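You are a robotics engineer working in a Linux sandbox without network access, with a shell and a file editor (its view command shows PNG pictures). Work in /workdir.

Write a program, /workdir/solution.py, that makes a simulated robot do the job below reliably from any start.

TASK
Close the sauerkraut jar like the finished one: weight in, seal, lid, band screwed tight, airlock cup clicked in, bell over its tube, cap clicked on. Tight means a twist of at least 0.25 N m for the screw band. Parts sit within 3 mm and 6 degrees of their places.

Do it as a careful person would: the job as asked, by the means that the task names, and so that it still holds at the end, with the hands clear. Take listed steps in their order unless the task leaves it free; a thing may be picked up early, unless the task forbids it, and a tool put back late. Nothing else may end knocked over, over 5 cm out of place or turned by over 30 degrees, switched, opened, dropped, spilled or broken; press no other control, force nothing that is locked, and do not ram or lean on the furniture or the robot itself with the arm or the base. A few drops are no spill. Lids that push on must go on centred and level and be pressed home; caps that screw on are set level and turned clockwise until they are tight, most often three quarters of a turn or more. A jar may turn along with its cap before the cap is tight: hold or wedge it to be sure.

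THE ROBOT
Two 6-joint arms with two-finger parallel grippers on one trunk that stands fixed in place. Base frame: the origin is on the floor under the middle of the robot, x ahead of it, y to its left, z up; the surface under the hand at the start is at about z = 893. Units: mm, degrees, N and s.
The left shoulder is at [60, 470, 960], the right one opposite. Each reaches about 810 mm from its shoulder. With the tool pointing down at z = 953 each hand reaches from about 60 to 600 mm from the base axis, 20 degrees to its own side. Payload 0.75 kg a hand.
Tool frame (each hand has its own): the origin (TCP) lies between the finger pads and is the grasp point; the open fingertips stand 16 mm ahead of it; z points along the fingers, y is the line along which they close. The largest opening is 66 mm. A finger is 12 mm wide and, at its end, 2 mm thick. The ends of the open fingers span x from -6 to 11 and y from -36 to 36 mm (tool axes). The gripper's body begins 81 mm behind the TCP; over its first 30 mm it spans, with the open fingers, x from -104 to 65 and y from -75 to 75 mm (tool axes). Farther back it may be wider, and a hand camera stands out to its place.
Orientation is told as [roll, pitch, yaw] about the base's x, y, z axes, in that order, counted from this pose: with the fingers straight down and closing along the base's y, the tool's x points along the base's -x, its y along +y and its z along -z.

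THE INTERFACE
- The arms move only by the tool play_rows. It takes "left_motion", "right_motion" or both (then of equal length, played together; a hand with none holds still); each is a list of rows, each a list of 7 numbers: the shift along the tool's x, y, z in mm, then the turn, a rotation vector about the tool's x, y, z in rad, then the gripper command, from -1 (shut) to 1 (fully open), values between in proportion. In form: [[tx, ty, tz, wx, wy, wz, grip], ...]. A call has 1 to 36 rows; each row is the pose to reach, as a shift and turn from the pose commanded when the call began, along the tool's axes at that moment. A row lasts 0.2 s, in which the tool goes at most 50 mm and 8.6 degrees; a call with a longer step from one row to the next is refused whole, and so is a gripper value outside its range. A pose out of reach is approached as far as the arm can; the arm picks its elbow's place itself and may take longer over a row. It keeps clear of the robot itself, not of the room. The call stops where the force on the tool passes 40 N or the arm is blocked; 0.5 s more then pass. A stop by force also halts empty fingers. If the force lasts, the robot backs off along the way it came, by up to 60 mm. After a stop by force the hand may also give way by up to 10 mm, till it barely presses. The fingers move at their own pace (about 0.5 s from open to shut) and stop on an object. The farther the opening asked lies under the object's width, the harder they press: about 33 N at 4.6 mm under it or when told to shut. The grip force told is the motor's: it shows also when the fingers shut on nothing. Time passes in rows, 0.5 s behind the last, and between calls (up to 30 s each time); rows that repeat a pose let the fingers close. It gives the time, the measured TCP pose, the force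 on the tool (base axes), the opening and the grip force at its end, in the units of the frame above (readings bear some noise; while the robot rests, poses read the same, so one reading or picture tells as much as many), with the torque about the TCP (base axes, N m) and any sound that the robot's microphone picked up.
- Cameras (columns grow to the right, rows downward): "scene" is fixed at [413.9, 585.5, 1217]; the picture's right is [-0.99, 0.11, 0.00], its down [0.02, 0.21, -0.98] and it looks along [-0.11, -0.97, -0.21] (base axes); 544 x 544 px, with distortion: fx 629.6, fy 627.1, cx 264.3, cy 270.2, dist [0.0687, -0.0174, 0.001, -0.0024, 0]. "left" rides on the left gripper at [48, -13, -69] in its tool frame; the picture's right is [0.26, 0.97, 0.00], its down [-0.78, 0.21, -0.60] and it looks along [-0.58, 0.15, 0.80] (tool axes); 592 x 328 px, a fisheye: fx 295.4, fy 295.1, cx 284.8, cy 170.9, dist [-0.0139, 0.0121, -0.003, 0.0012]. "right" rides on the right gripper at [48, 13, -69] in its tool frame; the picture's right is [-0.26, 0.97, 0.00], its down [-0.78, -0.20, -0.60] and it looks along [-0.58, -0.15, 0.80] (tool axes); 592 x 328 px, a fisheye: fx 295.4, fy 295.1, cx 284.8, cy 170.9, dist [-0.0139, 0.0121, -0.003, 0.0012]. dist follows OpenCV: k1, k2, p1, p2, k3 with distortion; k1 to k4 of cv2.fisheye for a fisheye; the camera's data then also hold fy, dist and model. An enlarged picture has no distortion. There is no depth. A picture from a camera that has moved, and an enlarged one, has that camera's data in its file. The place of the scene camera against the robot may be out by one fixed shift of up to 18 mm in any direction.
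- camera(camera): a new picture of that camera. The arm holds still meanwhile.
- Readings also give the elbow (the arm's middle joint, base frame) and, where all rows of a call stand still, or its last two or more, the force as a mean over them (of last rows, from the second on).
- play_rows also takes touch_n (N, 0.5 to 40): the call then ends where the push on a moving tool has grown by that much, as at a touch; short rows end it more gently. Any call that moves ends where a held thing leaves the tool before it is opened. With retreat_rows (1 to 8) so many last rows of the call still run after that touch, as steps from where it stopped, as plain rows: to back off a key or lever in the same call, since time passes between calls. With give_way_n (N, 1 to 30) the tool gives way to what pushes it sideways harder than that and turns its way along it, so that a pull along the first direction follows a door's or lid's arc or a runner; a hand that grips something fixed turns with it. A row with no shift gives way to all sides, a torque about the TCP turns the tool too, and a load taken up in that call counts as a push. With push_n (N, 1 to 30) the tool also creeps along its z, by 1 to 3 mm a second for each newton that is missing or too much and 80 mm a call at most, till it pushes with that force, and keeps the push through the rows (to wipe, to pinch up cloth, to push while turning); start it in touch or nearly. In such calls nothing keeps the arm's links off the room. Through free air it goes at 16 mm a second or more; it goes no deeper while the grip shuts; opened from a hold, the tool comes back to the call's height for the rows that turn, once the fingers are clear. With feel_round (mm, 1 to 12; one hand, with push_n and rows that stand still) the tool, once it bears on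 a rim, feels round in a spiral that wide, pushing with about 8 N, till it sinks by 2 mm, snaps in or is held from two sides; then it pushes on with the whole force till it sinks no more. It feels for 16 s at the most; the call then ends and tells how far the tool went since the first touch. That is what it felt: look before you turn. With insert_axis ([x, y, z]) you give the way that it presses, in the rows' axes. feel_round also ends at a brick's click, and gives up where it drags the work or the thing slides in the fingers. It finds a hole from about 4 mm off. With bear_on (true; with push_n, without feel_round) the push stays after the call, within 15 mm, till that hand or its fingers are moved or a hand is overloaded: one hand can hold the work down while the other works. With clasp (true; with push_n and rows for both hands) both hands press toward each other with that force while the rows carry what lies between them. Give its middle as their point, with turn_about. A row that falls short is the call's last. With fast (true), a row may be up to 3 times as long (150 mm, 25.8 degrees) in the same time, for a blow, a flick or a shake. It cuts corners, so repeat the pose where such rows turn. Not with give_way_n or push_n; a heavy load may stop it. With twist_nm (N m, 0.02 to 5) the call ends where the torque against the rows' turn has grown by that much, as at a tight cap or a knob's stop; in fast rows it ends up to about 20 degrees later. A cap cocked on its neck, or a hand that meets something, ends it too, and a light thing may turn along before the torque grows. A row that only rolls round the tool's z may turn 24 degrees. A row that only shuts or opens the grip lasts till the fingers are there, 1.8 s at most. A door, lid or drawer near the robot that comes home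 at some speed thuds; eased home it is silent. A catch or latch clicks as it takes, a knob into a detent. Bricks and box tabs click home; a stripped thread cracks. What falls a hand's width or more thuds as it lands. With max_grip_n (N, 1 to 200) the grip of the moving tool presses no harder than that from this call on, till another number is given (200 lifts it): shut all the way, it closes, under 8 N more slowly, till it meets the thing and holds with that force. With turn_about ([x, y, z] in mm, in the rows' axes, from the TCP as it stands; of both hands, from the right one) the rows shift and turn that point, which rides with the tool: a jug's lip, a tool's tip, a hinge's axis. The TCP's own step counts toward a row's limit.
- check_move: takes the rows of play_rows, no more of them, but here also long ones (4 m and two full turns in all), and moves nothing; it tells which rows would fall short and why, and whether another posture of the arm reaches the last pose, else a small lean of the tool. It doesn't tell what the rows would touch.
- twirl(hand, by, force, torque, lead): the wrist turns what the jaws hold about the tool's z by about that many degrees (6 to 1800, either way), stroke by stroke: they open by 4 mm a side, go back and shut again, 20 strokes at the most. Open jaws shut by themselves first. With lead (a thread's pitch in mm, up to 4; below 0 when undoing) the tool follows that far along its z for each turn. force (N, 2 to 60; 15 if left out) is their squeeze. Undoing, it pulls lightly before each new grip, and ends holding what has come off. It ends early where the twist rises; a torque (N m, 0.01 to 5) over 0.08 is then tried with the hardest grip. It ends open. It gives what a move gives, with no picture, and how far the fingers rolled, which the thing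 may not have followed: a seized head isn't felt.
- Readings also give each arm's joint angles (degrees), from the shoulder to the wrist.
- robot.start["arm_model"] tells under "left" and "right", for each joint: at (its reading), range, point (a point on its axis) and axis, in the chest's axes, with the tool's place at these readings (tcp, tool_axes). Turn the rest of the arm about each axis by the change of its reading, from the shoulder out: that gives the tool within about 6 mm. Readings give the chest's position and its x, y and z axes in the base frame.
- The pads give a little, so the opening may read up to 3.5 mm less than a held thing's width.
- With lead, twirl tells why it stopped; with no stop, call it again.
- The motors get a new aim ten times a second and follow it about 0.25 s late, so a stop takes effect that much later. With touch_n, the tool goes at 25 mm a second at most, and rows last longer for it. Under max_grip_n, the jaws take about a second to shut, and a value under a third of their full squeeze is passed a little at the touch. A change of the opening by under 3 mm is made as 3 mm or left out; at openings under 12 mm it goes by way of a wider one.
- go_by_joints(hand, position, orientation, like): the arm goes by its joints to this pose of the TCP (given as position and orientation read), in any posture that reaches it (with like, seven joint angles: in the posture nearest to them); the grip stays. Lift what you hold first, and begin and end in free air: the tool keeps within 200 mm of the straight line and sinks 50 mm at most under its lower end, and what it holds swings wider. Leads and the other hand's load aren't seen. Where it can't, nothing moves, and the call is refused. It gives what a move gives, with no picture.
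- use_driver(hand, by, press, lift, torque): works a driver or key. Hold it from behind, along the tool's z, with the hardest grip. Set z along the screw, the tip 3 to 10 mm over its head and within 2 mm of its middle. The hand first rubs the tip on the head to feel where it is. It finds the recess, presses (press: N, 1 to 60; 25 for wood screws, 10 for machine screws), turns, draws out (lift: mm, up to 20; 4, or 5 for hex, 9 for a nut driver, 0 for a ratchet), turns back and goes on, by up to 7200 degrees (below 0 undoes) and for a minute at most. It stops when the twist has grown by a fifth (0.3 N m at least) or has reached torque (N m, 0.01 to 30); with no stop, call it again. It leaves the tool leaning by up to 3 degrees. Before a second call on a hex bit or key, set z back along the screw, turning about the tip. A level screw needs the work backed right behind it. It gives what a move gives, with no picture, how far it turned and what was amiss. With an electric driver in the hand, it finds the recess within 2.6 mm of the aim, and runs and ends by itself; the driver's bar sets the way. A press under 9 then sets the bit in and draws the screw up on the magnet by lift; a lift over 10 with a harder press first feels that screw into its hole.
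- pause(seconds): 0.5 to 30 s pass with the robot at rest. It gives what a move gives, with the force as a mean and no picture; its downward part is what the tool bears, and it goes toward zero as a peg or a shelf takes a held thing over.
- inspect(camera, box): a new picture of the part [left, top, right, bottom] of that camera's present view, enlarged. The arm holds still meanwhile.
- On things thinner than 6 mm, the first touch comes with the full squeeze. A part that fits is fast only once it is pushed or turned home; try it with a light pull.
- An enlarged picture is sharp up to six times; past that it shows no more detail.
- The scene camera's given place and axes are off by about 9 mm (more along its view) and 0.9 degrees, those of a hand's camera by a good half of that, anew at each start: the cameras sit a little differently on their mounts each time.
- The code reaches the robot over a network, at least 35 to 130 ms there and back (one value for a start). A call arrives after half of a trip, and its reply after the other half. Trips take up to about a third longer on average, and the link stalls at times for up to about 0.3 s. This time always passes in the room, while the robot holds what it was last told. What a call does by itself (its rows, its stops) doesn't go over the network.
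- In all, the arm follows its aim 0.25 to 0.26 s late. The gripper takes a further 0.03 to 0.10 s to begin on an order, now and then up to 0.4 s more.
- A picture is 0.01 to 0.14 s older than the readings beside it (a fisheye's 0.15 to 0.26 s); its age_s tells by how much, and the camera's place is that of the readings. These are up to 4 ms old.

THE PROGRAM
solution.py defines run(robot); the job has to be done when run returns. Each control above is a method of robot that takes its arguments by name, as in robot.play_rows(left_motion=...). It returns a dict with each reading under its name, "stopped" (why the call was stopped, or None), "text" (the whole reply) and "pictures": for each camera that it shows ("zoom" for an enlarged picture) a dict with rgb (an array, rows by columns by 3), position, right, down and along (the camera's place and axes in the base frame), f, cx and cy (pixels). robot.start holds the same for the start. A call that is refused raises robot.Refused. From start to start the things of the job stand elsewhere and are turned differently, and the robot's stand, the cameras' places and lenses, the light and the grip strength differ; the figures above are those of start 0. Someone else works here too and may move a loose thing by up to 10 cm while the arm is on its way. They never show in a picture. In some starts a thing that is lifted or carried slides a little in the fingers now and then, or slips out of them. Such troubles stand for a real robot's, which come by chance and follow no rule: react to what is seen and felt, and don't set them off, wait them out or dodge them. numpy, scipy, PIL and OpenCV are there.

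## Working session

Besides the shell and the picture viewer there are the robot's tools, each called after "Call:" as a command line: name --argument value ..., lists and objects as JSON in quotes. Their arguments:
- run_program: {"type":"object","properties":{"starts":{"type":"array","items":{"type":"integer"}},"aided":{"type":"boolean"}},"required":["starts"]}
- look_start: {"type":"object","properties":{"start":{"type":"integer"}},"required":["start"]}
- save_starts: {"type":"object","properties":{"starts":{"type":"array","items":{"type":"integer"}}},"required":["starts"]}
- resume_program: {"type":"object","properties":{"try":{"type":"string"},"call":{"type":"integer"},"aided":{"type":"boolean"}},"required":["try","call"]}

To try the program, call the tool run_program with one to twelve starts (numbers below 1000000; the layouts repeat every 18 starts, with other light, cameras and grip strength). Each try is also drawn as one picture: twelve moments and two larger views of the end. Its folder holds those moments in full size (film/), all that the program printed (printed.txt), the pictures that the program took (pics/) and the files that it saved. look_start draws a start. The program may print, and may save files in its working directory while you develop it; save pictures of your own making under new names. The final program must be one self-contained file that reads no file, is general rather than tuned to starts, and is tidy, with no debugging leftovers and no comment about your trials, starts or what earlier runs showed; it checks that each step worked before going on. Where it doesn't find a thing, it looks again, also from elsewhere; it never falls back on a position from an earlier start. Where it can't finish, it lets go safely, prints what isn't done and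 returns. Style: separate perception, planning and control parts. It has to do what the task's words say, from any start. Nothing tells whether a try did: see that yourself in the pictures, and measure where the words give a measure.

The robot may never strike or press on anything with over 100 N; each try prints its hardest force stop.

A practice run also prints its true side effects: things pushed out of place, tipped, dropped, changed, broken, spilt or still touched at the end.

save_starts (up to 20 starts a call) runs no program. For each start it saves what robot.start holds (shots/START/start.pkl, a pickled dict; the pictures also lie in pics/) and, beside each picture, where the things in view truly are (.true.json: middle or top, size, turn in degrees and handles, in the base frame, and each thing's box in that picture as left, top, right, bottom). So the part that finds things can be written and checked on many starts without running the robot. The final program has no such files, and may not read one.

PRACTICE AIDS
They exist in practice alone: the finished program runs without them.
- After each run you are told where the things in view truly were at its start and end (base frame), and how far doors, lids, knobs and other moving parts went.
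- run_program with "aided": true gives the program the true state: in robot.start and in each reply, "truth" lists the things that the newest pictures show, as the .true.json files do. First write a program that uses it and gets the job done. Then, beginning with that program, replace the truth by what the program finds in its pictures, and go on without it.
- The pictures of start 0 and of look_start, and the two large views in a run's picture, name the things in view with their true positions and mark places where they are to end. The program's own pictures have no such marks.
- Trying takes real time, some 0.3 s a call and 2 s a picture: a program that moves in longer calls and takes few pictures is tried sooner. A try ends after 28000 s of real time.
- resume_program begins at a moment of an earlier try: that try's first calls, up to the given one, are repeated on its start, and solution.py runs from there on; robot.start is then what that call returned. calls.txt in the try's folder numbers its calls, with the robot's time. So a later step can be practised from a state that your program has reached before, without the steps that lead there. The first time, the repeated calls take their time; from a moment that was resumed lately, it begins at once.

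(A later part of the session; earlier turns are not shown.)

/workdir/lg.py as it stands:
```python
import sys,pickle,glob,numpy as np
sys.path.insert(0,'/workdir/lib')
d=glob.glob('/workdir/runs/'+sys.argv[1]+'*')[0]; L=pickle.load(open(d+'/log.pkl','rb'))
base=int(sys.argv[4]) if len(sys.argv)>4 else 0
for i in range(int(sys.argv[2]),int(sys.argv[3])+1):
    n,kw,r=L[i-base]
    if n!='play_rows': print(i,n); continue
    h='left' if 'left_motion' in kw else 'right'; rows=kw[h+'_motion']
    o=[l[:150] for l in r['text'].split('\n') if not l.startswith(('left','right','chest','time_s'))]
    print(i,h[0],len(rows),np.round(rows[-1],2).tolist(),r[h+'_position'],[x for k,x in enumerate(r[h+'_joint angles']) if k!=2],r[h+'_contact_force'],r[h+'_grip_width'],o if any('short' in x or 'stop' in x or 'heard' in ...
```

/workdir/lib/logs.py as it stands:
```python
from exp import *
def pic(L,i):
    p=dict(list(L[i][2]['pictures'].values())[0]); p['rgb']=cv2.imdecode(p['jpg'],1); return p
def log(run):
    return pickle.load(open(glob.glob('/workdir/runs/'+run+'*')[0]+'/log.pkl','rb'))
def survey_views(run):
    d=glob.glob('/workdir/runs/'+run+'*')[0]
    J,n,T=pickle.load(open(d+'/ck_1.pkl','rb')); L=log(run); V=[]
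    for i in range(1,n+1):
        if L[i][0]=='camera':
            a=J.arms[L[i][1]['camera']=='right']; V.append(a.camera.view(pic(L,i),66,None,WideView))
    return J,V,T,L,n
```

```bash
cd /workdir; cat src/e_control.py; cat src/b_models.py
```

```text
# ================================================================ control

class Trouble(Exception):
    """A step did not go as planned."""


class Slack:
    """How far each joint stays behind its command: a sag, plus friction against its last motion."""
    FRICTION = np.array([0.2, 0.65, 0.5, 0.25, 0.33, 0.25])

    def __init__(self):
        self.state = np.c_[np.zeros(6), self.FRICTION]
        self.cov = np.array([np.diag([0.4, 0.3 * f]) ** 2 for f in self.FRICTION])

    def doubt(self, degrees):
        self.cov[:, 0, 0] += degrees ** 2

    def learn(self, lag, ways, moved):
        """Take in the lag after a move; only joints that slid tell anything."""
        for i in np.flatnonzero(ways * moved > 0.12):
            rate = np.array([1.0, ways[i]])
            gain = self.cov[i] @ rate / (rate @ self.cov[i] @ rate + 0.11 ** 2)
            self.state[i] += gain * (lag[i] - rate @ self.state[i])
            self.cov[i] -= np.outer(gain, rate @ self.cov[i])
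        self.state[:, 1] = np.clip(self.state[:, 1], 0.3 * self.FRICTION, 2 * self.FRICTION)

    def lead(self, ways):
        return self.state[:, 0] + ways * self.state[:, 1]


class Link:
    """The robot's controls, with a count of the snaps that its microphone has heard."""

    def __init__(self, robot):
        self.robot, self.start, self.snaps = robot, robot.start, 0

    def call(self, control, **arguments):
        try:
            reply = getattr(self.robot, control)(**arguments)
        except self.robot.Refused as refusal:
            raise Trouble("the robot refused a call: %s" % refusal) from refusal
        self.snaps += any(line.startswith("heard") and ("snap" in line or "click" in line) for line in reply["text"].splitlines())
        return reply


class Arm:
    """Moves one arm in true (calibrated) coordinates."""
    ROWS = 36
    STIFFNESS = np.array([43.0, 255.0, 230.0, 40.0, 55.0, 10.0])  # N m per radian

    def __init__(self, link, hand):
        self.link, self.hand, self.reply = link, hand, link.start
        self.kinematics = Kinematics(link.start, hand)
        self.camera = Camera(link.start, hand, self.kinematics)
        self.command, self.slack, self.adrift = read_pose(link.start, hand), Slack(), False
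        self.opening, self.load, self.held, self.grasp = FULL_OPENING, None, None, None
        self.side, self.burden = 1 if hand == "left" else -1, 0.0

    def reading(self, name):
        return self.reply[f"{self.hand}_{name}"]

    @property
    def angles(self):
        return self.kinematics.solve(read_pose(self.reply, self.hand))[0] + self.camera.offsets

    @property
    def pose(self):
        return self.kinematics.pose(self.angles)

    @property
    def width(self):
        return self.reading("grip_width")

    def send(self, poses, **options):
        """Play poses of the robot's own reckoning as rows. Returns why it stopped, or None."""
        grip = float(np.clip(2 * self.opening / FULL_OPENING - 1, -1, 1))
        for first in range(0, len(poses), self.ROWS):
            part, back = poses[first:first + self.ROWS], self.command.inverse()
            rows = [[*step.p.tolist(), *turn_of(step.R).tolist(), grip] for step in (back @ pose for pose in part)]
            self.reply = self.link.call("play_rows", **{self.hand + "_motion": rows}, **options)
            self.command = part[-1]
            if self.reply["stopped"]:
                # The robot's aim is now somewhere near the place it has got to; the next free move tells where.
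                self.command, self.adrift = read_pose(self.reply, self.hand), True
                return self.reply["stopped"]
        return None

    def follow(self, path, urge=0.0, free=False):
        """Go through a list of joint angles, leading each joint by its slack. Returns why it stopped, or None.

        A path is free if it ends with hand and load touching nothing."""
        start = last = self.angles
        ways, turned_at, aims = np.zeros(6), start.copy(), []
        offsets = self.camera.offsets - self.wind_up(self.burden * UP, PAD)
        for angles in path:
            new = np.where(np.abs(angles - last) > 0.03, np.sign(angles - last), ways)
            turned_at = np.where(new != ways, last, turned_at)
            last = np.where(np.abs(angles - last) > 0.03, angles, last)
            ways = new
            aims.append(angles - offsets + self.slack.lead(ways) + urge)
        lead = self.slack.lead(ways) + urge
        aims += [aims[-1], aims[-1], path[-1] - offsets + self.slack.lead(0.3 * ways)]
        poses = [self.command]
        for aim in aims:
            poses += steps(poses[-1], self.kinematics.pose(aim), 45, 8)
        stopped = self.send(poses[1:])
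        self.slack.doubt(min(0.3, 0.02 + 0.01 * np.abs(self.angles - start).max()))
        distance, angle = self.pose.gap(self.kinematics.pose(path[-1]))
        if not stopped and (distance > 25 or angle > 10):
            self.command, self.adrift = read_pose(self.reply, self.hand), True
            return "off its course"
        if self.adrift and not stopped and (free or not self.load and self.opening > self.width - 1):
            self.command = self.kinematics.pose(self.angles - offsets + self.slack.lead(0.3 * ways))
            self.adrift = False
        elif not stopped and not self.adrift:
            self.slack.learn(path[-1] + lead - self.angles, ways, self.angles - turned_at)
        return stopped

    def slide(self, *goals, speed):
        """Go straight to each of these poses, by at most speed mm a row."""
        poses = [self.pose]
        for goal in goals:
            poses += steps(poses[-1], goal, speed, min(6, 0.6 * speed))
        return self.follow([self.kinematics.solve(pose)[0] for pose in poses[1:]])

    def settle(self, goal, point=FINGERTIPS, tolerance=0.7, tries=5, height=1.0):
        """Nudge the joints till a point of the tool is where the goal has it. Returns the miss (mm).

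        A miss in height counts by the given share. A joint that sticks is urged on harder each time."""
        weights, urge = np.array([1, 1, height, 0.5, 0.5, 0.5]), np.zeros(6)
        for attempt in range(tries + 1):
            pose, before = self.pose, self.angles
            miss = weights * np.r_[goal.apply(point) - pose.apply(point), np.degrees(turn_of(goal.R @ pose.R.T))]
            if attempt == tries or np.linalg.norm(miss[:3]) < tolerance and np.linalg.norm(miss[3:]) < 0.75:
                return float(np.linalg.norm(miss[:3]))
            change = joint_nudge(weights[:, None] * self.kinematics.rates(before, point), miss)
            urge *= urge * change > 0
            self.follow([before + change], urge)
            trace("nudge", *np.r_[change, urge, self.angles - before])
            stuck = (self.angles - before) * np.sign(change) < 0.06
            urge = np.clip(stuck * (urge + np.clip(change, -0.35, 0.35)), -0.7, 0.7)

    def wind_up(self, force, point):
        """How far (degrees) the joints' springs have to be wound up for a point of the tool to bear with a force."""
        torques = np.degrees(self.kinematics.rates(self.angles, point)[:3].T @ force) / 1000
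        return np.degrees(torques / self.STIFFNESS)

    def bear(self, rest, force, point, rows=4):
        """From a command at rest, have a point of the tool bear with a force."""
        start, goal = self.kinematics.solve(self.command)[0], self.kinematics.solve(rest)[0] + self.wind_up(force, point)
        rows = max(rows, int(np.abs(goal - start).max() / 3))
        return self.send([self.kinematics.pose(start + (goal - start) * k / rows) for k in range(1, rows + 1)])

    def roll(self, degrees, step, lead=0.0, **options):
        """Turn the tool about itself, clockwise as seen from behind, and follow a thread with this lead (mm)."""
        turns = np.linspace(0, degrees, int(np.ceil(abs(degrees) / step)) + 1)[1:]
        return self.send([self.command @ Pose((0, 0, lead * by / 360), spin(UP, by)) for by in turns], **options)

    def grip(self, opening, **options):
        self.opening = opening
        self.send([self.command] * 2, **options)

    def look(self, points):
        """An enlarged picture of the space round these points."""
        picture = self.link.call("inspect", camera=self.hand, box=self.camera.box(self.pose, points))["pictures"]["zoom"]
        return self.camera.view(picture, self.width, self.load)

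    def look_at(self, body, margin):
        return self.look(body.middle() + (body.hull() - body.middle()) * (1.1 + margin / body.radius))

    def look_round(self):
        """The camera's whole picture."""
        picture = self.link.call("camera", camera=self.hand)["pictures"][self.hand]
        view = self.camera.view(picture, self.width, self.load, WideView)
        cast = view.cast()
        if cast is not None:
            self.camera.casts.append(cast)
            view.white = self.camera.white()
        return view


def steps(start, goal, shift, angle):
    """Evenly spaced poses from one pose to another, the first left out."""
    distance, turned = start.gap(goal)
    count = int(max(1, np.ceil(distance / shift), np.ceil(turned / angle)))
    return [start.toward(goal, k / count) for k in range(1, count + 1)]


def joint_nudge(rates, miss):
    """Small joint changes that take out a miss, by as few joints as will do: each one that moves adds its own error."""
    best = (miss @ miss, np.zeros(6))
    for code in range(1, 64):
        used = [i for i in range(6) if code >> i & 1]
        change = np.zeros(6)
        change[used] = np.linalg.solve(rates[:, used].T @ rates[:, used] + 0.05 * np.eye(len(used)), rates[:, used].T @ miss)
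        cost = np.sum((rates @ change - miss) ** 2) + 0.08 ** 2 * np.sum(rates[:, used] ** 2)
        if cost < best[0]:
            best = (cost, change)
    return best[1]


# ================================================================ what the things look like

SHAPES = {
    "weight": [Shape([(0, 0), (17.7, 0), (20.5, 3), (20.5, 10), (6, 10), (7.5, 24), (6, 26), (0, 26)], "mint")],
    "seal": [Shape([(18.35, 0), (19.5, 0), (21.5, 3), (21.5, 7), (27, 7), (27, 9.5), (18.35, 9.5)], "red")],
    "lid": [Shape([(5.25, 0), (15, 0), (17.5, 3), (17.5, 5), (27, 5), (27, 8), (10.9, 8), (10.9, 22), (6.7, 22),
                   (5.25, 20.5)], ["white"] * 6 + ["black"] * 4)],
    "band": [Shape([(29.2, 0), (31.1, 0), (31.1, 19), (21, 19), (21, 17), (29.2, 17)], "gold")],
    "cup": [Shape([(0, 0), (3.3, 0), (5, 4), (5, 15.1), (14.8, 15.1), (17, 19), (17, 65), (14.8, 65), (14.8, 19), (5, 19),
                   (5, 52.5), (0, 52.5)], "ice", clear=True)],
    "bell": [Shape([(0, 0), (10.45, 0), (10.45, 28), (9, 31), (0, 31)], "yellow")],
    "cap": [Shape([(0, 0), (19.9, 0), (19.9, 9.8), (18.8, 12), (0, 12)], "blue")],
    "stand": [Shape([(6, 0), (24, 0), (24, 21), (6, 21)], "wood")],
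    "jar": [Shape([(0, 0), (31, 0), (34.7, 4), (34.7, 70.5), (27.2, 91), (0, 91)], "kraut"),
            Shape([(22.25, 91), (27, 91), (27, 125), (22.25, 125)], "glass", clear=True)],
}

# The height of each part's foot over the table in the closed jar.
SEATS = {"weight": 91.0, "seal": 118.0, "lid": 122.5, "band": 113.5, "cup": 129.3, "bell": 153.0, "cap": 185.0}
# The same for parts that are set on but not yet screwed or pressed home.
RESTS = {**SEATS, "seal": 123.0, "band": 119.0, "cup": 130.3, "cap": 186.0}
# The weight is let go this far over its seat, where the fingers still have room to open in the jar's neck.
DROPS = {"weight": 6.0}
# Parts that fit so closely that they may have to be pushed down.
SNUG = ("seal", "lid")
# How far aside (mm) and askew (degrees) a part that is set on may appear and still be in its place.
SEAT_PLAY = {"weight": (6, 10), "seal": (4.5, 12), "lid": (4.5, 12), "band": (4.5, 7), "cup": (4.5, 7), "bell": (8, 14),
             "cap": (4.5, 7)}
# Through the cup's wall the bell has no colour.
SUNK_BELL = [Shape(SHAPES["bell"][0].corners, "glass")]
SHAPES["finished jar"] = [Shape(SHAPES["jar"][0].corners, "purple"), SHAPES["jar"][1]] + [
    SHAPES[name][0].raised(SEATS[name]) for name in ("lid", "band", "cup", "cap")]

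# hue range (degrees), saturation range, value range
COLOURS = {
    "red": ((-14, 16), (0.45, 1), (0.08, 1)),
    "mint": ((115, 175), (0.14, 0.6), (0.12, 1)),
    "blue": ((205, 232), (0.45, 1), (0.12, 1)),
    "yellow": ((36, 58), (0.55, 1), (0.25, 1)),
    "gold": ((28, 54), (0.5, 1), (0.08, 1)),
    "wood": ((18, 40), (0.33, 0.7), (0.2, 1)),
    "kraut": ((48, 75), (0.25, 0.8), (0.15, 1)),
    "purple": ((305, 345), (0.4, 1), (0.05, 1)),
    "ice": ((170, 230), (0.07, 0.4), (0.25, 1)),
    "black": (None, (0, 0.5), (0, 0.27)),
    "white": (None, (0, 0.2), (0.4, 1)),
    "glass": (None, (0, 1), (0, 1)),
    "table": (None, (0, 0.2), (0.42, 1)),
    "coloured": (None, (0.36, 1), (0.2, 1)),
}

# The patch of colour that gives each thing away: colour, height of its middle, radius.
PATCHES = {"weight": ("mint", 12, 21), "seal": ("red", 7, 28), "cap": ("blue", 9, 21), "band": ("gold", 13, 33),
           "bell": ("yellow", 17, 13), "lid": ("black", 16, 12), "stand": ("wood", 14, 26), "jar": ("kraut", 55, 38),
           "cup": ("ice", 17, 22), "finished jar": ("purple", 45, 36)}

# One finger in the tool's frame, y counted outward from its pad.
FINGER_OUTLINE = np.array([(13.7, 14.2, -12), (7.9, 1.05, 17.4), (8.0, 0, 16), (-1.65, -0.1, 15.8), (-12.7, 3, -15)])
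FINGER_BLOCK = np.array([(8.2, 0, 16), (-1.8, 0, 16), (8.2, 2, 16), (-1.8, 2, 16), (25, 6, -52), (-31, 6, -52),
                         (30, 27, -45), (-35, 27, -45), (30, 27, -80), (-35, 27, -80), (30, 7, -80), (-35, 7, -80)])
FINGERTIPS = np.array([3.2, 0.0, 16.0])
PAD = np.array([3.0, 0.0, 12.0])
FULL_OPENING = 66.0


def both_fingers(points, opening):
    """Finger points on either side of the tool."""
    return [(points + (0, opening / 2, 0)) * (1, side, 1) for side in (1, -1)]


def box_points(x, y, z, spacing=16):
    """Points on the faces of a box."""
    sides = [np.linspace(low, high, int(np.ceil((high - low) / spacing)) + 1) for low, high in (x, y, z)]
    grid = np.stack(np.meshgrid(*sides), -1).reshape(-1, 3)
    return grid[np.any((grid == grid.min(0)) | (grid == grid.max(0)), axis=1)]


# The gripper behind its fingers: rail, camera, bracket and motor.
HAND_POINTS = np.concatenate([
    box_points((-27, 29), (-75, 75), (-111, -81)), box_points((36, 66), (-27, 27), (-95, -66)),
    box_points((-104, -30), (-24, 24), (-125, -95)), box_points((-118, -60), (-24, 24), (-145, -108), 24),
    box_points((-35, 35), (-35, 35), (-230, -111), 24)])
FINGER_POINTS = np.concatenate([
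    box_points((-1.8 - 0.38 * d, 8.2 + 0.24 * d), (0.1 * d, 1.5 + 0.44 * min(d, 58)), (16 - d, 16 - d), 12)
    for d in (0, 6, 13, 21, 30, 40, 52, 65, 80)])

# The waffle iron, from the middle of its handle with x to the front: body, dial and handle.
HANDLE_HEIGHT = 88.0
HANDLE_LINE = np.array([(0, y) for y in range(-38, 39, 2)] + [(x, y) for x in range(-34, -7, 2) for y in (-46, 46)]
                       + [(-2.5, -43.5), (-2.5, 43.5)])
WAFFLE_IRON = [box_points(*sides, 500) for sides in (
    ((-230, -40), (-108, 108), (0, 108)), ((-40, -24), (-72, -44), (22, 50)), ((-7, 7), (-52, 52), (81, 95)),
    ((-40, 0), (-52, -40), (81, 95)), ((-40, 0), (40, 52), (81, 95)))]
```

```bash
cd /workdir; grep -v nudge runs/045_start41/out.txt | awk -F'[][]' '$2>=195 && $2<=275' | cut -c1-230 | head -80; python3 lg.py 045_start41 205 235 | cut -c1-250
```

```text
[200] lined up lid [-1.26 -0.59 -0.46]
[201] load lid [0.01 0.01 0.01] turned 0.05 sup 0.98 0.95 130 w 20.9
[203] load lid [ 0.    0.02 -0.  ] turned 0.04 sup 0.99 0.94 132 w 20.9
[203] lowered lid 123.5 [-0.57 -0.96  1.53] 0.21
[208] seat lid [-0.72 -0.38 -1.05] 0.15 0.94 0.96 162
[208] CHECKPOINT 4 208
[208] TIME 296.2 183.4 wall 413.67 cpu 57.25 table 892.21
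[208]   ERR jar [ 0.05  4.   -0.66] [0. 0. 1.] tilt 0
[208]   TRUE lid [-2.  0.] z [122. 145.] tilt 0 yaw 170.0
[208] moving jar right 90.0 [-96.55  46.5    0.37] 14.0
[212] aim jar [-2.02  0.2  -1.15] tilt 1.61 sup 0.4 0.42 216 [0.21 0.09 0.18]
[213] aim jar [-2.99 -0.39 -2.06] tilt 0.86 sup 0.42 0.49 128 [0.42 0.17 0.31]
[214] presence jar 0.76
[219] neck 52.4 25.6 [ 0.12  0.25 -0.44]
[222] EVENT play_rows ['heard: thud'] None
[224] EVENT play_rows [] stopped in row 10 (right hand): the held thing left the tool; the commanded pose is now the measured one
[227] PRINT jar within reach of both hands: the right arm was off its course
[234] examine left jar [387.5   77.5  947.21] [383.25  80.8  909.96] [-0.  0.  1.] 0.36 0.26 179
[237] examine left jar [387.5   77.5  947.21] [391.24  86.04 899.57] [-0.01 -0.01  1.  ] 0.46 0.41 126
[268] examine right jar [392.5   77.5  947.21] [387.2   86.84 866.13] [-0.01 -0.04  1.  ] 0.43 0.36 142
[271] examine left jar [392.5   77.5  947.21] [388.61  83.03 865.8 ] [-0.  0.  1.] 0.48 0.35 104
[271] PRINT jar within reach of both hands: the jar is nowhere to be seen
205 l 2 [0.0, 0.0, 0.0, 0.0, 0.0, 0.0, -0.12] [455.0, 16.5, 1048.7] [47.9, 29.5, 55.1, 3.7, 64.4, 0.7] [4.8, -6.3, 2.9] 29.0 
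206 l 11 [2.0, -3.47, -58.35, 0.0, 0.0, 0.0, -0.12] [432.5, 39.4, 1096.4] [47.9, 22.7, 57.0, 3.8, 69.1, 0.8] [3.9, -3.2, 0.6] 29.0 
207 l 2 [0.0, 0.0, 0.0, 0.0, 0.0, 0.0, 1.0] [431.5, 40.3, 1096.3] [47.9, 22.7, 56.9, 3.8, 69.6, 0.8] [-5.4, 5.3, -6.6] 66.0 
208 inspect
209 l 19 [306.36, 78.77, -266.96, -0.16, 0.49, -0.47, 1.0] [223.6, 393.9, 1165.4] [20.7, -30.9, 98.1, 4.1, 110.9, 2.6] [1.2, -1.0, 3.5] 66.0 
210 r 36 [-318.44, 309.02, 171.17, 0.05, -1.61, -0.01, 1.0] [399.1, 0.1, 989.1] [69.2, 31.4, 101.2, -122.2, 62.4, 139.6] [-3.8, -8.8, 2.1] 66.0 
211 r 2 [-1.92, -0.71, -0.62, 0.0, -0.0, 0.0, 1.0] [399.1, 0.4, 989.1] [69.2, 31.4, 101.1, -122.2, 62.3, 139.5] [-1.8, -2.7, 0.9] 66.0 
212 inspect
213 inspect
214 camera
215 r 4 [0.71, -13.61, 5.48, 0.04, 0.0, -0.0, 1.0] [408.7, -9.0, 988.9] [68.2, 31.4, 101.0, -121.0, 62.9, 138.5] [-0.2, 0.4, -1.2] 66.0 
216 r 4 [-0.12, -0.41, 0.58, 0.01, 0.01, 0.0, 1.0] [409.7, -11.0, 986.8] [68.2, 31.4, 100.9, -119.8, 62.8, 137.6] [-1.3, -5.0, -0.1] 66.0 
217 r 9 [-5.71, 1.27, 46.54, -0.03, 0.01, -0.0, 1.0] [452.7, 3.7, 996.4] [63.4, 34.0, 93.1, -122.2, 55.6, 135.1] [-3.8, -7.5, 0.2] 66.0 
218 r 4 [-1.17, 0.12, 0.6, 0.0, 0.01, 0.01, 1.0] [453.6, 4.9, 996.0] [63.4, 34.0, 92.6, -121.3, 54.9, 134.7] [-3.1, -6.2, 0.2] 66.0 
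219 r 2 [0.0, 0.0, 0.0, 0.0, 0.0, 0.0, -1.0] [454.1, 4.7, 996.1] [63.4, 34.1, 92.5, -121.3, 54.9, 134.8] [-2.2, -6.5, 0.9] 52.4 
220 r 7 [-29.02, -1.27, 0.95, 0.0, -0.03, 0.01, -1.0] [454.6, 5.3, 999.2] [63.4, 33.7, 92.3, -120.9, 54.5, 133.3] [1.3, 4.7, -10.2] 52.4 
221 r 4 [-5.78, -0.71, -0.41, 0.0, -0.01, 0.01, -1.0] [454.3, 4.3, 1009.4] [63.3, 32.6, 92.3, -120.6, 54.1, 133.1] [1.0, 2.7, -10.6] 52.4 
222 r 12 [-4.73, 74.27, -75.31, -0.17, -0.02, 0.0, -1.0] [364.9, 48.9, 1023.2] [73.1, 29.9, 96.2, -122.8, 56.9, 135.4] [2.6, 4.6, -4.7] 49.1 ['heard: thud']
223 r 13 [25.0, 3.95, -3.88, -0.01, 0.02, -0.01, -1.0] [364.7, 48.7, 1022.7] [73.1, 30.6, 96.2, -124.2, 58.7, 136.8] [0.2, -1.6, 6.8] 48.8 
224 r 12 [28.18, 3.25, -4.59, -0.0, 0.01, 0.0, -1.0] [352.0, 54.6, 985.3] [74.5, 34.1, 97.3, -125.2, 60.0, 140.4] [-1.0, -0.5, -0.8] 0.0 ['stopped in row 10 (right hand): the held thing left the tool; the commanded pose is now the measured one']
225 r 2 [0.0, 0.0, 0.0, 0.0, 0.0, 0.0, 1.0] [351.9, 54.7, 985.4] [74.5, 34.1, 97.3, -125.2, 60.0, 140.4] [-0.1, -0.2, 0.6] 66.0 
226 r 10 [5.78, 1.25, -48.85, -0.0, 0.01, 0.01, 1.0] [310.1, 32.0, 973.5] [79.2, 31.1, 106.0, -123.3, 65.4, 143.6] [2.4, 7.0, -3.3] 66.0 
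227 r 2 [0.0, 0.0, 0.0, 0.0, 0.0, 0.0, 1.0] [310.1, 31.9, 973.6] [79.2, 31.1, 106.0, -123.3, 65.4, 143.6] [1.5, 6.1, -3.4] 66.0 
228 r 28 [-180.12, -114.56, 64.48, 0.47, 1.34, 1.91, 1.0] [414.1, -38.1, 1154.0] [39.3, 19.1, 58.8, 36.0, 69.6, 98.3] [3.8, 3.0, 0.4] 66.0 
229 camera
230 r 19 [-122.88, -270.34, -285.26, 0.89, -0.25, -1.35, 1.0] [224.5, -404.1, 1167.5] [20.9, -30.3, 97.1, 0.9, 112.9, -0.6] [1.8, 1.6, 5.4] 66.0 
231 l 21 [-263.9, -198.43, 19.36, 1.08, 0.37, -1.4, 1.0] [407.3, 118.7, 1158.7] [28.0, 2.6, 88.6, 58.8, 59.9, 80.0] [-5.2, 2.9, -4.1] 66.0 
232 camera
233 l 7 [43.8, 43.44, 32.46, -0.23, -0.35, 0.03, 1.0] [353.1, 74.6, 1165.0] [43.2, 8.6, 67.3, 27.0, 75.8, 109.8] [-7.8, 6.8, -7.5] 66.0 
234 inspect
235 l 36 [-97.83, -32.86, -44.1, 0.7, -0.22, -2.05, 1.0] [422.5, 162.7, 1152.3] [43.6, 11.1, 60.8, -7.8, 86.5, -121.6] [-7.0, 7.5, -8.0] 66.0 
```

```bash
cd /workdir; cat tt.py; cat carry.py; python3 carry.py 045_start41 045_start36 045_start40 045_start43 045_start47 045_start51 045_start53 045_start56 2>&1 | cut -c1-200 | head -120
```

```text
import sys; sys.path.insert(0,'/workdir/lib')
from logs import *
L=log(sys.argv[1]); names=sys.argv[2].split(','); base=0
for i in range(int(sys.argv[3]),int(sys.argv[4])+1):
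    T={NAMES.get(t['name']):t for t in L[i][2].get('truth',[]) or []}
    if any(n in T for n in names): print(i,[(n,T[n]['centre'],[z-893 for z in T[n]['foot_top_z']],T[n]['tilt']) for n in names if n in T])
import sys,re,glob; sys.path.insert(0,'/workdir/lib')
from logs import *
for d in sys.argv[1:]:
    out=open(glob.glob('/workdir/runs/'+d)[0]+'/out.txt').read(); L=log(d)
    necks=[int(m) for m in re.findall(r'\[(\d+)\] neck',out)]
    if len(necks)<2: continue
    print(d,necks)
    for i in range(necks[0]-1,min(necks[1]+1,len(L))):
        n,kw,r=L[i]
        if n!='play_rows': continue
        h='left' if 'left_motion' in kw else 'right'; rows=kw[h+'_motion']
        T={NAMES.get(t['name']):t for t in r.get('truth',[]) or []}
        j=T.get('jar'); b=T.get('band')
        print('  ',i,h[0],len(rows),np.round(rows[-1][:3],1).tolist(),rows[-1][6],r[h+'_position'],r[h+'_contact_force'],r[h+'_grip_width'],j and (j['centre'],j['foot_top_z'][0]-893,j['tilt']),b and b['foot_top_z'][0]-893)
045_start36 [222, 277]
   221 r 4 [0.4, 0.4, -0.1] 1.0 [463.5, -112.5, 995.1] [-0.2, -0.3, -2.6] 65.8 ([480.0, -112.0, 955.0], 0.0, 0) 0.0
   222 r 2 [0.0, 0.0, 0.0] -1.0 [463.3, -111.9, 995.3] [-1.0, -4.0, 0.4] 52.8 ([480.0, -113.0, 956.0], 0.0, 0) 0.0
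   223 r 7 [-28.4, 0.9, -1.6] -1.0 [463.7, -112.3, 1008.7] [0.3, -0.2, -9.4] 52.8 ([481.0, -113.0, 969.0], 13.0, 1) 0.0
   224 r 13 [7.7, 14.3, -111.4] -1.0 [352.6, -118.0, 1016.2] [2.5, 5.9, -7.9] 52.8 ([369.0, -116.0, 977.0], 20.0, 1) 0.0
   225 r 10 [22.6, -1.0, 1.0] -1.0 [351.4, -119.7, 999.0] [-0.1, 0.4, -3.0] 52.8 ([368.0, -118.0, 959.0], 4.0, 0) 0.0
   226 r 5 [12.7, -2.0, -0.6] -1.0 [351.3, -119.1, 995.0] [-0.8, 1.2, 2.3] 52.8 ([367.0, -117.0, 956.0], 0.0, 0) 0.0
   227 r 2 [0.0, 0.0, 0.0] 1.0 [351.3, -119.1, 995.1] [0.0, -0.9, 0.9] 65.8 ([367.0, -117.0, 955.0], 0.0, 0) 0.0
   228 r 10 [5.5, 0.4, -46.3] 1.0 [308.1, -135.5, 992.5] [0.9, 2.3, 0.2] 65.8 ([367.0, -117.0, 955.0], 0.0, 0) 0.0
   229 r 2 [0.0, 0.0, 0.0] 1.0 [308.1, -135.6, 992.4] [1.2, 2.2, 0.3] 65.8 ([367.0, -117.0, 955.0], 0.0, 0) 0.0
   232 r 2 [0.0, 0.0, 0.0] 1.0 [307.7, -136.0, 991.9] [1.3, 1.9, 0.7] 65.8 ([367.0, -117.0, 955.0], 0.0, 0) 0.0
   233 r 32 [18.4, 93.9, 177.1] 1.0 [438.5, 14.4, 953.3] [4.1, 5.8, 3.1] 65.8 ([367.0, -117.0, 955.0], 0.0, 0) 0.0
   235 r 5 [-5.7, -3.0, 20.5] 1.0 [447.1, 20.6, 937.9] [-6.2, -8.9, -0.9] 65.8 ([367.0, -117.0, 955.0], 0.0, 0) 0.0
   237 r 2 [0.0, 0.0, 0.0] 1.0 [447.2, 20.6, 937.8] [-5.6, -6.5, -1.4] 65.8 ([367.0, -117.0, 955.0], 0.0, 0) 0.0
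   238 r 4 [0.4, 0.6, -0.4] 1.0 [447.3, 20.4, 933.5] [4.7, 6.6, 1.7] 65.8 ([367.0, -117.0, 955.0], 0.0, 0) 0.0
   239 r 4 [-0.8, -0.2, -1.2] 1.0 [447.0, 19.9, 933.1] [7.6, 9.3, 2.3] 65.8 ([367.0, -117.0, 955.0], 0.0, 0) 0.0
   240 r 4 [-0.3, -0.1, 0.2] 1.0 [447.2, 21.2, 931.8] [5.4, 6.8, 0.3] 65.8 ([367.0, -117.0, 955.0], 0.0, 0) 0.0
   241 r 4 [0.3, -0.1, -0.2] 1.0 [447.8, 19.9, 932.9] [7.5, 10.8, 2.2] 65.8 ([367.0, -117.0, 955.0], 0.0, 0) 0.0
   242 r 4 [0.7, 0.3, -0.0] 1.0 [447.5, 20.4, 934.4] [-2.5, -2.8, -1.8] 65.8 ([367.0, -117.0, 955.0], 0.0, 0) 0.0
   243 r 8 [-3.9, -0.1, 22.2] 1.0 [453.6, 28.7, 918.1] [4.6, 5.9, 2.9] 65.8 ([367.0, -117.0, 955.0], 0.0, 0) 0.0
   244 r 4 [-0.0, 0.3, -1.0] 1.0 [453.5, 28.5, 917.8] [-3.6, -5.2, -1.3] 65.8 ([367.0, -117.0, 955.0], 0.0, 0) 0.0
   245 r 4 [0.0, -0.0, -0.0] 1.0 [453.5, 28.4, 917.6] [0.7, 0.4, 0.5] 65.8 ([367.0, -117.0, 955.0], 0.0, 0) 0.0
   246 r 4 [-0.0, -0.1, 0.0] 1.0 [453.2, 28.2, 916.5] [1.7, 2.7, -0.7] 65.8 ([367.0, -117.0, 955.0], 0.0, 0) 0.0
   247 r 2 [0.0, 0.0, 0.0] -1.0 [453.2, 28.3, 916.4] [9.9, 13.7, 6.5] 60.8 ([367.0, -117.0, 955.0], 0.0, 0) 0.0
   248 r 6 [-2.2, 0.2, -23.7] -1.0 [449.2, 23.8, 927.7] [14.1, 18.0, 0.8] 60.8 ([367.0, -117.0, 955.0], 0.0, 0) 11.0
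   250 r 17 [167.5, -23.6, -211.2] -1.0 [324.0, -167.5, 1086.1] [2.5, 1.8, -0.4] 60.6 ([367.0, -117.0, 955.0], 0.0, 0) 169.0
   252 r 6 [-59.6, 2.9, 27.5] -1.0 [365.4, -118.5, 1077.2] [-1.0, -1.5, 0.0] 60.6 ([367.0, -117.0, 955.0], 0.0, 0) 160.0
   254 r 5 [2.4, 0.1, 5.4] -1.0 [365.8, -117.3, 1070.7] [3.5, 2.5, 0.0] 60.6 ([367.0, -117.0, 955.0], 0.0, 0) 154.0
   256 r 8 [-1.4, 0.4, 20.1] -1.0 [368.2, -113.1, 1055.3] [-4.7, -6.2, -3.8] 60.6 ([367.0, -117.0, 955.0], 0.0, 0) 134.0
   257 r 4 [-0.3, -0.8, -0.4] -1.0 [369.7, -111.9, 1052.7] [0.1, 0.6, -1.3] 60.6 ([367.0, -117.0, 955.0], 0.0, 0) 132.0
   258 r 4 [-0.4, -0.8, -1.7] -1.0 [370.5, -113.1, 1054.7] [-0.4, -1.9, -1.5] 60.6 ([367.0, -117.0, 955.0], 0.0, 0) 133.0
   260 r 14 [10.0, 0.1, 19.2] -1.0 [367.2, -116.6, 1037.9] [0.0, 0.4, -0.3] 60.6 ([367.0, -117.0, 955.0], 0.0, 0) 121.0
   261 r 4 [0.8, 0.1, 0.2] -1.0 [366.5, -117.5, 1035.8] [0.0, -1.6, -1.1] 60.6 ([367.0, -118.0, 956.0], 0.0, 0) 119.0
   263 r 5 [0.9, -0.0, 3.1] -1.0 [367.2, -116.1, 1035.5] [2.1, 1.3, 3.1] 60.6 ([367.0, -117.0, 956.0], 0.0, 1) 119.0
   264 r 2 [0.0, 0.0, 0.0] 1.0 [366.9, -116.1, 1035.5] [-1.6, -0.4, -1.6] 66.0 ([367.0, -118.0, 955.0], 0.0, 0) 119.0
   265 r 11 [2.4, -0.2, -63.0] 1.0 [352.2, -133.6, 1089.1] [-2.7, -2.5, -5.1] 66.0 ([367.0, -118.0, 955.0], 0.0, 0) 119.0
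   266 r 2 [0.0, 0.0, 0.0] 1.0 [352.2, -133.6, 1089.4] [-1.8, -2.0, -4.4] 66.0 ([367.0, -118.0, 955.0], 0.0, 0) 119.0
   268 r 15 [244.3, -87.5, -154.4] 1.0 [229.0, -401.3, 1162.4] [2.4, 0.9, 3.3] 66.0 ([367.0, -118.0, 955.0], 0.0, 0) 119.0
   269 l 36 [-119.7, -459.4, 166.8] 1.0 [233.2, -60.0, 979.9] [0.9, -3.0, 2.7] 66.0 ([367.0, -118.0, 955.0], 0.0, 0) 119.0
   270 l 6 [-3.5, 4.5, 76.8] 1.0 [298.1, -97.8, 978.0] [-1.2, 5.8, 1.4] 66.0 ([367.0, -118.0, 955.0], 0.0, 0) 119.0
   272 l 4 [-10.3, -5.1, 1.4] 1.0 [296.7, -103.4, 988.9] [-2.1, 8.7, 2.5] 66.0 ([367.0, -118.0, 955.0], 0.0, 0) 119.0
   273 l 9 [-4.9, 3.9, 46.2] 1.0 [334.3, -130.0, 993.4] [-2.0, 10.4, 0.6] 66.0 ([367.0, -118.0, 955.0], 0.0, 0) 119.0
   274 l 4 [-2.7, 0.5, -0.4] 1.0 [335.4, -129.1, 997.5] [-0.2, 2.4, 1.5] 66.0 ([367.0, -118.0, 955.0], 0.0, 0) 119.0
   275 l 4 [1.5, -0.1, -0.6] 1.0 [334.5, -130.0, 998.3] [0.2, -1.3, 1.8] 66.0 ([367.0, -118.0, 955.0], 0.0, 0) 119.0
   276 l 4 [-0.3, 0.1, -0.1] 1.0 [334.4, -129.3, 996.0] [-0.7, 6.1, 1.7] 66.0 ([367.0, -118.0, 955.0], 0.0, 0) 119.0
   277 l 2 [0.0, 0.0, 0.0] -1.0 [334.4, -129.4, 996.0] [-1.1, 7.4, 2.9] 54.1 ([367.0, -118.0, 955.0], 0.0, 0) 119.0
045_start40 [238, 293]
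   237 l 4 [-0.5, -0.6, -0.7] 1.0 [435.9, 113.6, 994.6] [-0.1, 0.6, -1.2] 65.5 ([442.0, 103.0, 955.0], 0.0, 0) 0.0
   238 l 2 [0.0, 0.0, 0.0] -1.0 [436.5, 114.0, 994.8] [1.7, 0.5, 0.1] 52.9 ([441.0, 103.0, 956.0], 0.0, 0) 0.0
   239 l 7 [-28.6, 1.1, -2.0] -1.0 [435.7, 113.8, 1007.2] [0.8, -0.1, -10.7] 52.9 ([440.0, 102.0, 968.0], 12.0, 0) 0.0
   240 l 7 [1.9, -41.0, -9.3] -1.0 [393.4, 110.4, 1011.4] [2.5, -2.5, -7.2] 52.9 ([398.0, 98.0, 972.0], 16.0, 1) 0.0
   241 l 9 [19.0, 2.1, 1.1] -1.0 [394.9, 112.0, 996.2] [-4.0, 1.9, -4.4] 52.9 ([399.0, 100.0, 957.0], 1.0, 0) 0.0
   242 l 4 [10.4, -1.0, -0.1] -1.0 [396.1, 112.3, 994.8] [-0.2, 0.4, 0.1] 52.9 ([400.0, 100.0, 955.0], 0.0, 0) 0.0
   243 l 2 [0.0, 0.0, 0.0] 1.0 [396.1, 112.3, 994.8] [0.4, 1.4, 0.4] 66.0 ([400.0, 100.0, 955.0], 0.0, 0) 0.0
   244 l 10 [6.0, -0.1, -46.7] 1.0 [385.0, 157.7, 992.5] [1.4, -1.1, -0.1] 66.0 ([400.0, 100.0, 955.0], 0.0, 0) 0.0
   245 l 2 [0.0, 0.0, 0.0] 1.0 [385.0, 157.7, 992.6] [2.0, -1.2, 0.1] 66.0 ([400.0, 100.0, 955.0], 0.0, 0) 0.0
   249 l 2 [0.0, 0.0, 0.0] 1.0 [384.9, 157.7, 992.9] [0.1, 0.5, 0.4] 66.0 ([400.0, 100.0, 955.0], 0.0, 0) 0.0
   250 l 26 [41.6, 72.5, -47.9] 1.0 [444.3, 225.1, 957.2] [0.6, 0.1, 0.6] 66.0 ([400.0, 100.0, 955.0], 0.0, 0) 0.0
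   252 l 6 [-4.8, -0.9, 24.6] 1.0 [451.2, 218.5, 931.8] [2.0, -1.2, 0.4] 66.0 ([400.0, 100.0, 955.0], 0.0, 0) 0.0
   254 l 2 [0.0, 0.0, 0.0] 1.0 [451.2, 218.4, 931.8] [1.4, -0.6, -0.3] 66.0 ([400.0, 100.0, 955.0], 0.0, 0) 0.0
   255 l 4 [-1.5, -0.6, -4.9] 1.0 [450.2, 216.7, 933.2] [4.4, -2.0, -2.3] 66.0 ([400.0, 100.0, 955.0], 0.0, 0) 0.0
   256 l 4 [-0.2, 0.5, 0.9] 1.0 [450.6, 217.5, 933.1] [3.1, -1.5, -1.2] 66.0 ([400.0, 100.0, 955.0], 0.0, 0) 0.0
   257 l 4 [-0.1, -0.3, -0.0] 1.0 [450.0, 217.8, 933.2] [1.9, -0.7, -1.1] 66.0 ([400.0, 100.0, 955.0], 0.0, 0) 0.0
   258 l 4 [0.5, -0.2, 0.1] 1.0 [450.6, 217.4, 933.6] [2.2, 0.0, -1.5] 66.0 ([400.0, 100.0, 955.0], 0.0, 0) 0.0
   259 l 8 [-2.1, -0.8, 23.1] 1.0 [453.0, 212.4, 913.6] [-3.5, 2.8, -0.6] 66.0 ([400.0, 100.0, 955.0], 0.0, 0) 0.0
   260 l 4 [-2.1, 0.8, -2.0] 1.0 [455.7, 211.5, 914.0] [-0.8, -0.2, -1.1] 66.0 ([400.0, 100.0, 955.0], 0.0, 0) 0.0
   261 l 4 [0.4, -0.5, 0.1] 1.0 [455.7, 211.5, 914.1] [3.4, -1.9, -0.4] 66.0 ([400.0, 100.0, 955.0], 0.0, 0) 0.0
   262 l 2 [0.0, 0.0, 0.0] -1.0 [455.6, 211.5, 914.1] [4.2, -3.5, 0.0] 60.4 ([400.0, 100.0, 955.0], 0.0, 0) 0.0
   263 l 6 [-5.3, 1.0, -21.9] -1.0 [455.4, 211.9, 933.6] [3.3, -2.2, -0.2] 60.4 ([400.0, 100.0, 955.0], 0.0, 0) 19.0
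   265 l 15 [-15.8, -110.1, -150.3] -1.0 [363.1, 146.7, 1083.9] [0.5, -0.2, -2.6] 60.4 ([400.0, 100.0, 955.0], 0.0, 0) 170.0
   267 l 6 [-56.6, -2.9, 19.4] -1.0 [400.2, 101.8, 1080.3] [4.4, -6.3, 4.0] 60.4 ([400.0, 100.0, 955.0], 0.0, 0) 166.0
   269 l 6 [3.0, -0.7, 9.9] -1.0 [400.7, 101.5, 1064.8] [8.5, -9.1, 4.5] 60.4 ([400.0, 100.0, 955.0], 0.0, 0) 151.0
   271 l 7 [-3.9, -0.1, 17.2] -1.0 [403.5, 96.6, 1053.6] [2.9, -2.8, 2.3] 60.4 ([400.0, 100.0, 955.0], 0.0, 0) 134.0
   272 l 4 [-0.0, 0.3, -0.2] -1.0 [404.4, 95.8, 1051.8] [-3.7, 4.1, -4.5] 60.4 ([400.0, 100.0, 955.0], 0.0, 0) 133.0
   273 l 4 [-0.1, -0.3, -0.9] -1.0 [403.7, 95.8, 1054.2] [2.5, -3.3, 1.6] 60.4 ([400.0, 100.0, 955.0], 0.0, 0) 135.0
   274 l 4 [0.2, 0.3, 1.5] -1.0 [403.2, 96.7, 1054.3] [-7.7, 8.9, -5.6] 60.4 ([400.0, 100.0, 955.0], 0.0, 0) 135.0
   275 l 4 [0.0, 0.0, -0.0] -1.0 [403.7, 96.3, 1054.4] [2.3, -2.7, 2.2] 60.4 ([400.0, 100.0, 955.0], 0.0, 0) 135.0
   276 l 4 [-0.5, -0.0, -0.0] -1.0 [404.1, 95.6, 1052.6] [-6.7, 6.8, -5.1] 60.4 ([400.0, 100.0, 955.0], 0.0, 0) 133.0
   278 l 14 [8.7, -0.1, 16.4] -1.0 [399.8, 102.1, 1033.8] [5.2, -4.5, 3.9] 60.4 ([398.0, 102.0, 956.0], 0.0, 1) 119.0
   280 l 5 [0.9, -0.1, 4.8] -1.0 [399.9, 102.0, 1033.7] [0.3, 1.8, 3.2] 60.4 ([398.0, 102.0, 956.0], 0.0, 0) 119.0
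   281 l 2 [0.0, 0.0, 0.0] 1.0 [399.9, 102.0, 1033.7] [-2.0, 4.6, -2.0] 66.0 ([398.0, 102.0, 955.0], 0.0, 0) 119.0
   282 l 11 [5.1, 1.0, -62.7] 1.0 [388.8, 113.4, 1087.3] [3.1, -3.3, -0.2] 66.0 ([398.0, 102.0, 955.0], 0.0, 0) 119.0
   283 l 2 [0.0, 0.0, 0.0] 1.0 [388.8, 113.4, 1087.5] [2.2, -2.6, 0.5] 66.0 ([398.0, 102.0, 955.0], 0.0, 0) 119.0
   285 l 16 [299.5, 71.9, -132.7] 1.0 [225.6, 403.4, 1158.1] [-0.4, 0.6, -0.6] 66.0 ([398.0, 102.0, 955.0], 0.0, 0) 119.0
   286 r 36 [-233.1, 417.7, 146.5] 1.0 [301.1, 54.7, 987.3] [-1.6, -7.0, 2.0] 65.6 ([398.0, 102.0, 955.0], 0.0, 0) 119.0
   287 r 5 [0.9, -4.5, 49.0] 1.0 [346.9, 76.4, 986.1] [-1.0, -1.9, 0.4] 65.6 ([398.0, 102.0, 955.0], 0.0, 0) 119.0
   289 r 4 [-12.9, 7.8, -0.3] 1.0 [338.8, 85.2, 999.1] [-0.4, -3.9, 2.2] 65.6 ([398.0, 102.0, 955.0], 0.0, 0) 119.0
   290 r 4 [1.8, -1.3, 1.1] 1.0 [340.3, 84.4, 998.3] [-0.9, -0.8, 0.7] 65.6 ([398.0, 102.0, 955.0], 0.0, 0) 119.0
   291 r 9 [-5.1, -2.4, 47.0] 1.0 [382.5, 106.7, 1004.2] [-2.1, -5.1, 1.6] 65.6 ([398.0, 102.0, 955.0], 0.0, 0) 119.0
   292 r 4 [-1.9, -0.6, -0.3] 1.0 [382.5, 106.9, 1006.1] [0.2, 2.2, 1.2] 65.6 ([398.0, 102.0, 955.0], 0.0, 0) 119.0
   293 r 2 [0.0, 0.0, 0.0] -1.0 [382.7, 106.3, 1006.2] [1.3, 1.9, 1.2] 53.9 ([398.0, 102.0, 956.0], 0.0, 0) 119.0
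045_start43 [225, 282]
   224 l 4 [0.3, 0.1, -0.0] 1.0 [472.2, 127.0, 994.5] [-4.3, 2.3, -0.5] 65.9 ([474.0, 109.0, 955.0], 0.0, 0) 0.0
   225 l 2 [0.0, 0.0, 0.0] -1.0 [472.5, 127.1, 994.6] [-2.1, 1.7, -0.3] 53.4 ([474.0, 109.0, 956.0], 0.0, 0) 0.0
   226 l 7 [-28.1, 0.1, -2.1] -1.0 [472.3, 126.5, 1006.0] [-1.1, 0.7, -8.9] 53.4 ([473.0, 108.0, 966.0], 10.0, 1) 0.0
   227 l 7 [0.9, -45.5, -14.6] -1.0 [424.0, 122.5, 1011.0] [2.0, -1.8, -10.5] 53.4 ([424.0, 104.0, 972.0], 16.0, 1) 0.0
   228 l 9 [19.2, 1.8, 0.7] -1.0 [425.8, 123.4, 998.4] [3.2, -0.1, -4.9] 53.4 ([427.0, 105.0, 959.0], 3.0, 1) 0.0
   229 l 5 [12.8, -1.0, 0.6] -1.0 [426.2, 123.7, 994.5] [1.4, 0.1, -0.3] 53.4 ([427.0, 106.0, 956.0], 0.0, 1) 0.0
   230 l 2 [0.0, 0.0, 0.0] 1.0 [426.3, 123.7, 994.8] [-1.3, 0.3, 1.5] 65.6 ([427.0, 106.0, 955.0], 0.0, 0) 0.0
   231 l 10 [6.1, 1.7, -46.5] 1.0 [415.3, 169.2, 990.9] [4.0, -2.2, -0.4] 65.6 ([427.0, 106.0, 955.0], 0.0, 0) 0.0
   232 l 2 [0.0, 0.0, 0.0] 1.0 [415.2, 169.2, 990.9] [2.9, -2.3, -0.3] 65.6 ([427.0, 106.0, 955.0], 0.0, 0) 0.0
   236 l 2 [0.0, 0.0, 0.0] 1.0 [414.8, 169.4, 990.8] [1.4, -0.5, 0.2] 65.6 ([427.0, 106.0, 955.0], 0.0, 0) 0.0
   237 l 26 [36.1, 29.6, -40.1] 1.0 [429.3, 219.3, 962.2] [3.3, -1.7, 2.9] 65.6 ([427.0, 106.0, 955.0], 0.0, 0) 0.0
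   239 l 6 [-4.4, 2.3, 26.9] 1.0 [437.2, 213.1, 934.8] [-1.2, -0.5, 1.0] 65.6 ([427.0, 106.0, 955.0], 0.0, 0) 0.0
   241 l 2 [0.0, 0.0, 0.0] 1.0 [437.3, 213.0, 934.8] [0.3, 0.8, 0.8] 65.6 ([427.0, 106.0, 955.0], 0.0, 0) 0.0
   242 l 4 [-0.3, -0.2, -3.9] 1.0 [437.7, 213.0, 935.2] [4.4, -3.2, -0.3] 65.6 ([427.0, 106.0, 955.0], 0.0, 0) 0.0
   243 l 4 [-0.1, -0.3, 0.0] 1.0 [437.5, 213.4, 935.1] [7.4, -5.4, 0.3] 65.6 ([427.0, 106.0, 955.0], 0.0, 0) 0.0
   244 l 4 [0.2, 0.1, -0.0] 1.0 [437.0, 212.7, 936.1] [2.8, -1.8, -2.0] 65.6 ([427.0, 106.0, 955.0], 0.0, 0) 0.0
   245 l 8 [-2.5, 0.6, 22.9] 1.0 [443.1, 208.5, 916.8] [0.6, -0.5, 0.2] 65.6 ([427.0, 106.0, 955.0], 0.0, 0) 0.0
   246 l 4 [-0.2, -0.7, -1.1] 1.0 [442.8, 208.2, 916.8] [4.1, -1.7, 0.5] 65.6 ([427.0, 106.0, 955.0], 0.0, 0) 0.0
   247 l 4 [0.1, -0.1, 0.0] 1.0 [442.7, 208.2, 916.8] [4.6, -2.9, -0.1] 65.6 ([427.0, 106.0, 955.0], 0.0, 0) 0.0
   248 l 4 [0.1, -0.0, -0.0] 1.0 [441.2, 205.8, 917.1] [0.8, -1.0, -1.2] 65.6 ([427.0, 106.0, 955.0], 0.0, 0) 0.0
   249 l 4 [0.2, 0.3, -0.1] 1.0 [441.7, 206.9, 916.6] [5.9, -2.6, 0.7] 65.6 ([427.0, 106.0, 955.0], 0.0, 0) 0.0
   250 l 4 [-0.2, 0.4, 0.3] 1.0 [441.8, 206.9, 916.5] [5.7, -4.2, 1.0] 65.6 ([427.0, 106.0, 955.0], 0.0, 0) 0.0
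   251 l 2 [0.0, 0.0, 0.0] -1.0 [441.8, 207.4, 916.4] [-0.5, 0.0, -1.0] 61.4 ([427.0, 106.0, 955.0], 0.0, 0) 0.0
   252 l 6 [-4.9, -0.6, -21.0] -1.0 [441.0, 207.8, 933.2] [4.0, -2.1, -1.6] 61.4 ([427.0, 106.0, 955.0], 0.0, 0) 16.0
   254 l 14 [-72.1, -85.7, -136.3] -1.0 [401.8, 122.5, 1083.8] [7.7, -8.6, 5.3] 61.4 ([427.0, 106.0, 955.0], 0.0, 0) 167.0
   256 l 5 [-27.8, 1.0, 12.3] -1.0 [422.2, 104.3, 1086.2] [0.6, -1.0, 1.9] 61.4 ([427.0, 106.0, 955.0], 0.0, 0) 169.0
   258 l 6 [2.6, 0.4, 15.9] -1.0 [424.6, 102.5, 1068.8] [4.5, -5.5, 4.3] 61.4 ([427.0, 106.0, 955.0], 0.0, 0) 152.0
   260 l 8 [9.8, -0.0, 8.6] -1.0 [420.5, 109.0, 1052.4] [9.2, -7.8, 3.1] 61.4 ([427.0, 106.0, 955.0], 0.0, 0) 130.0
```

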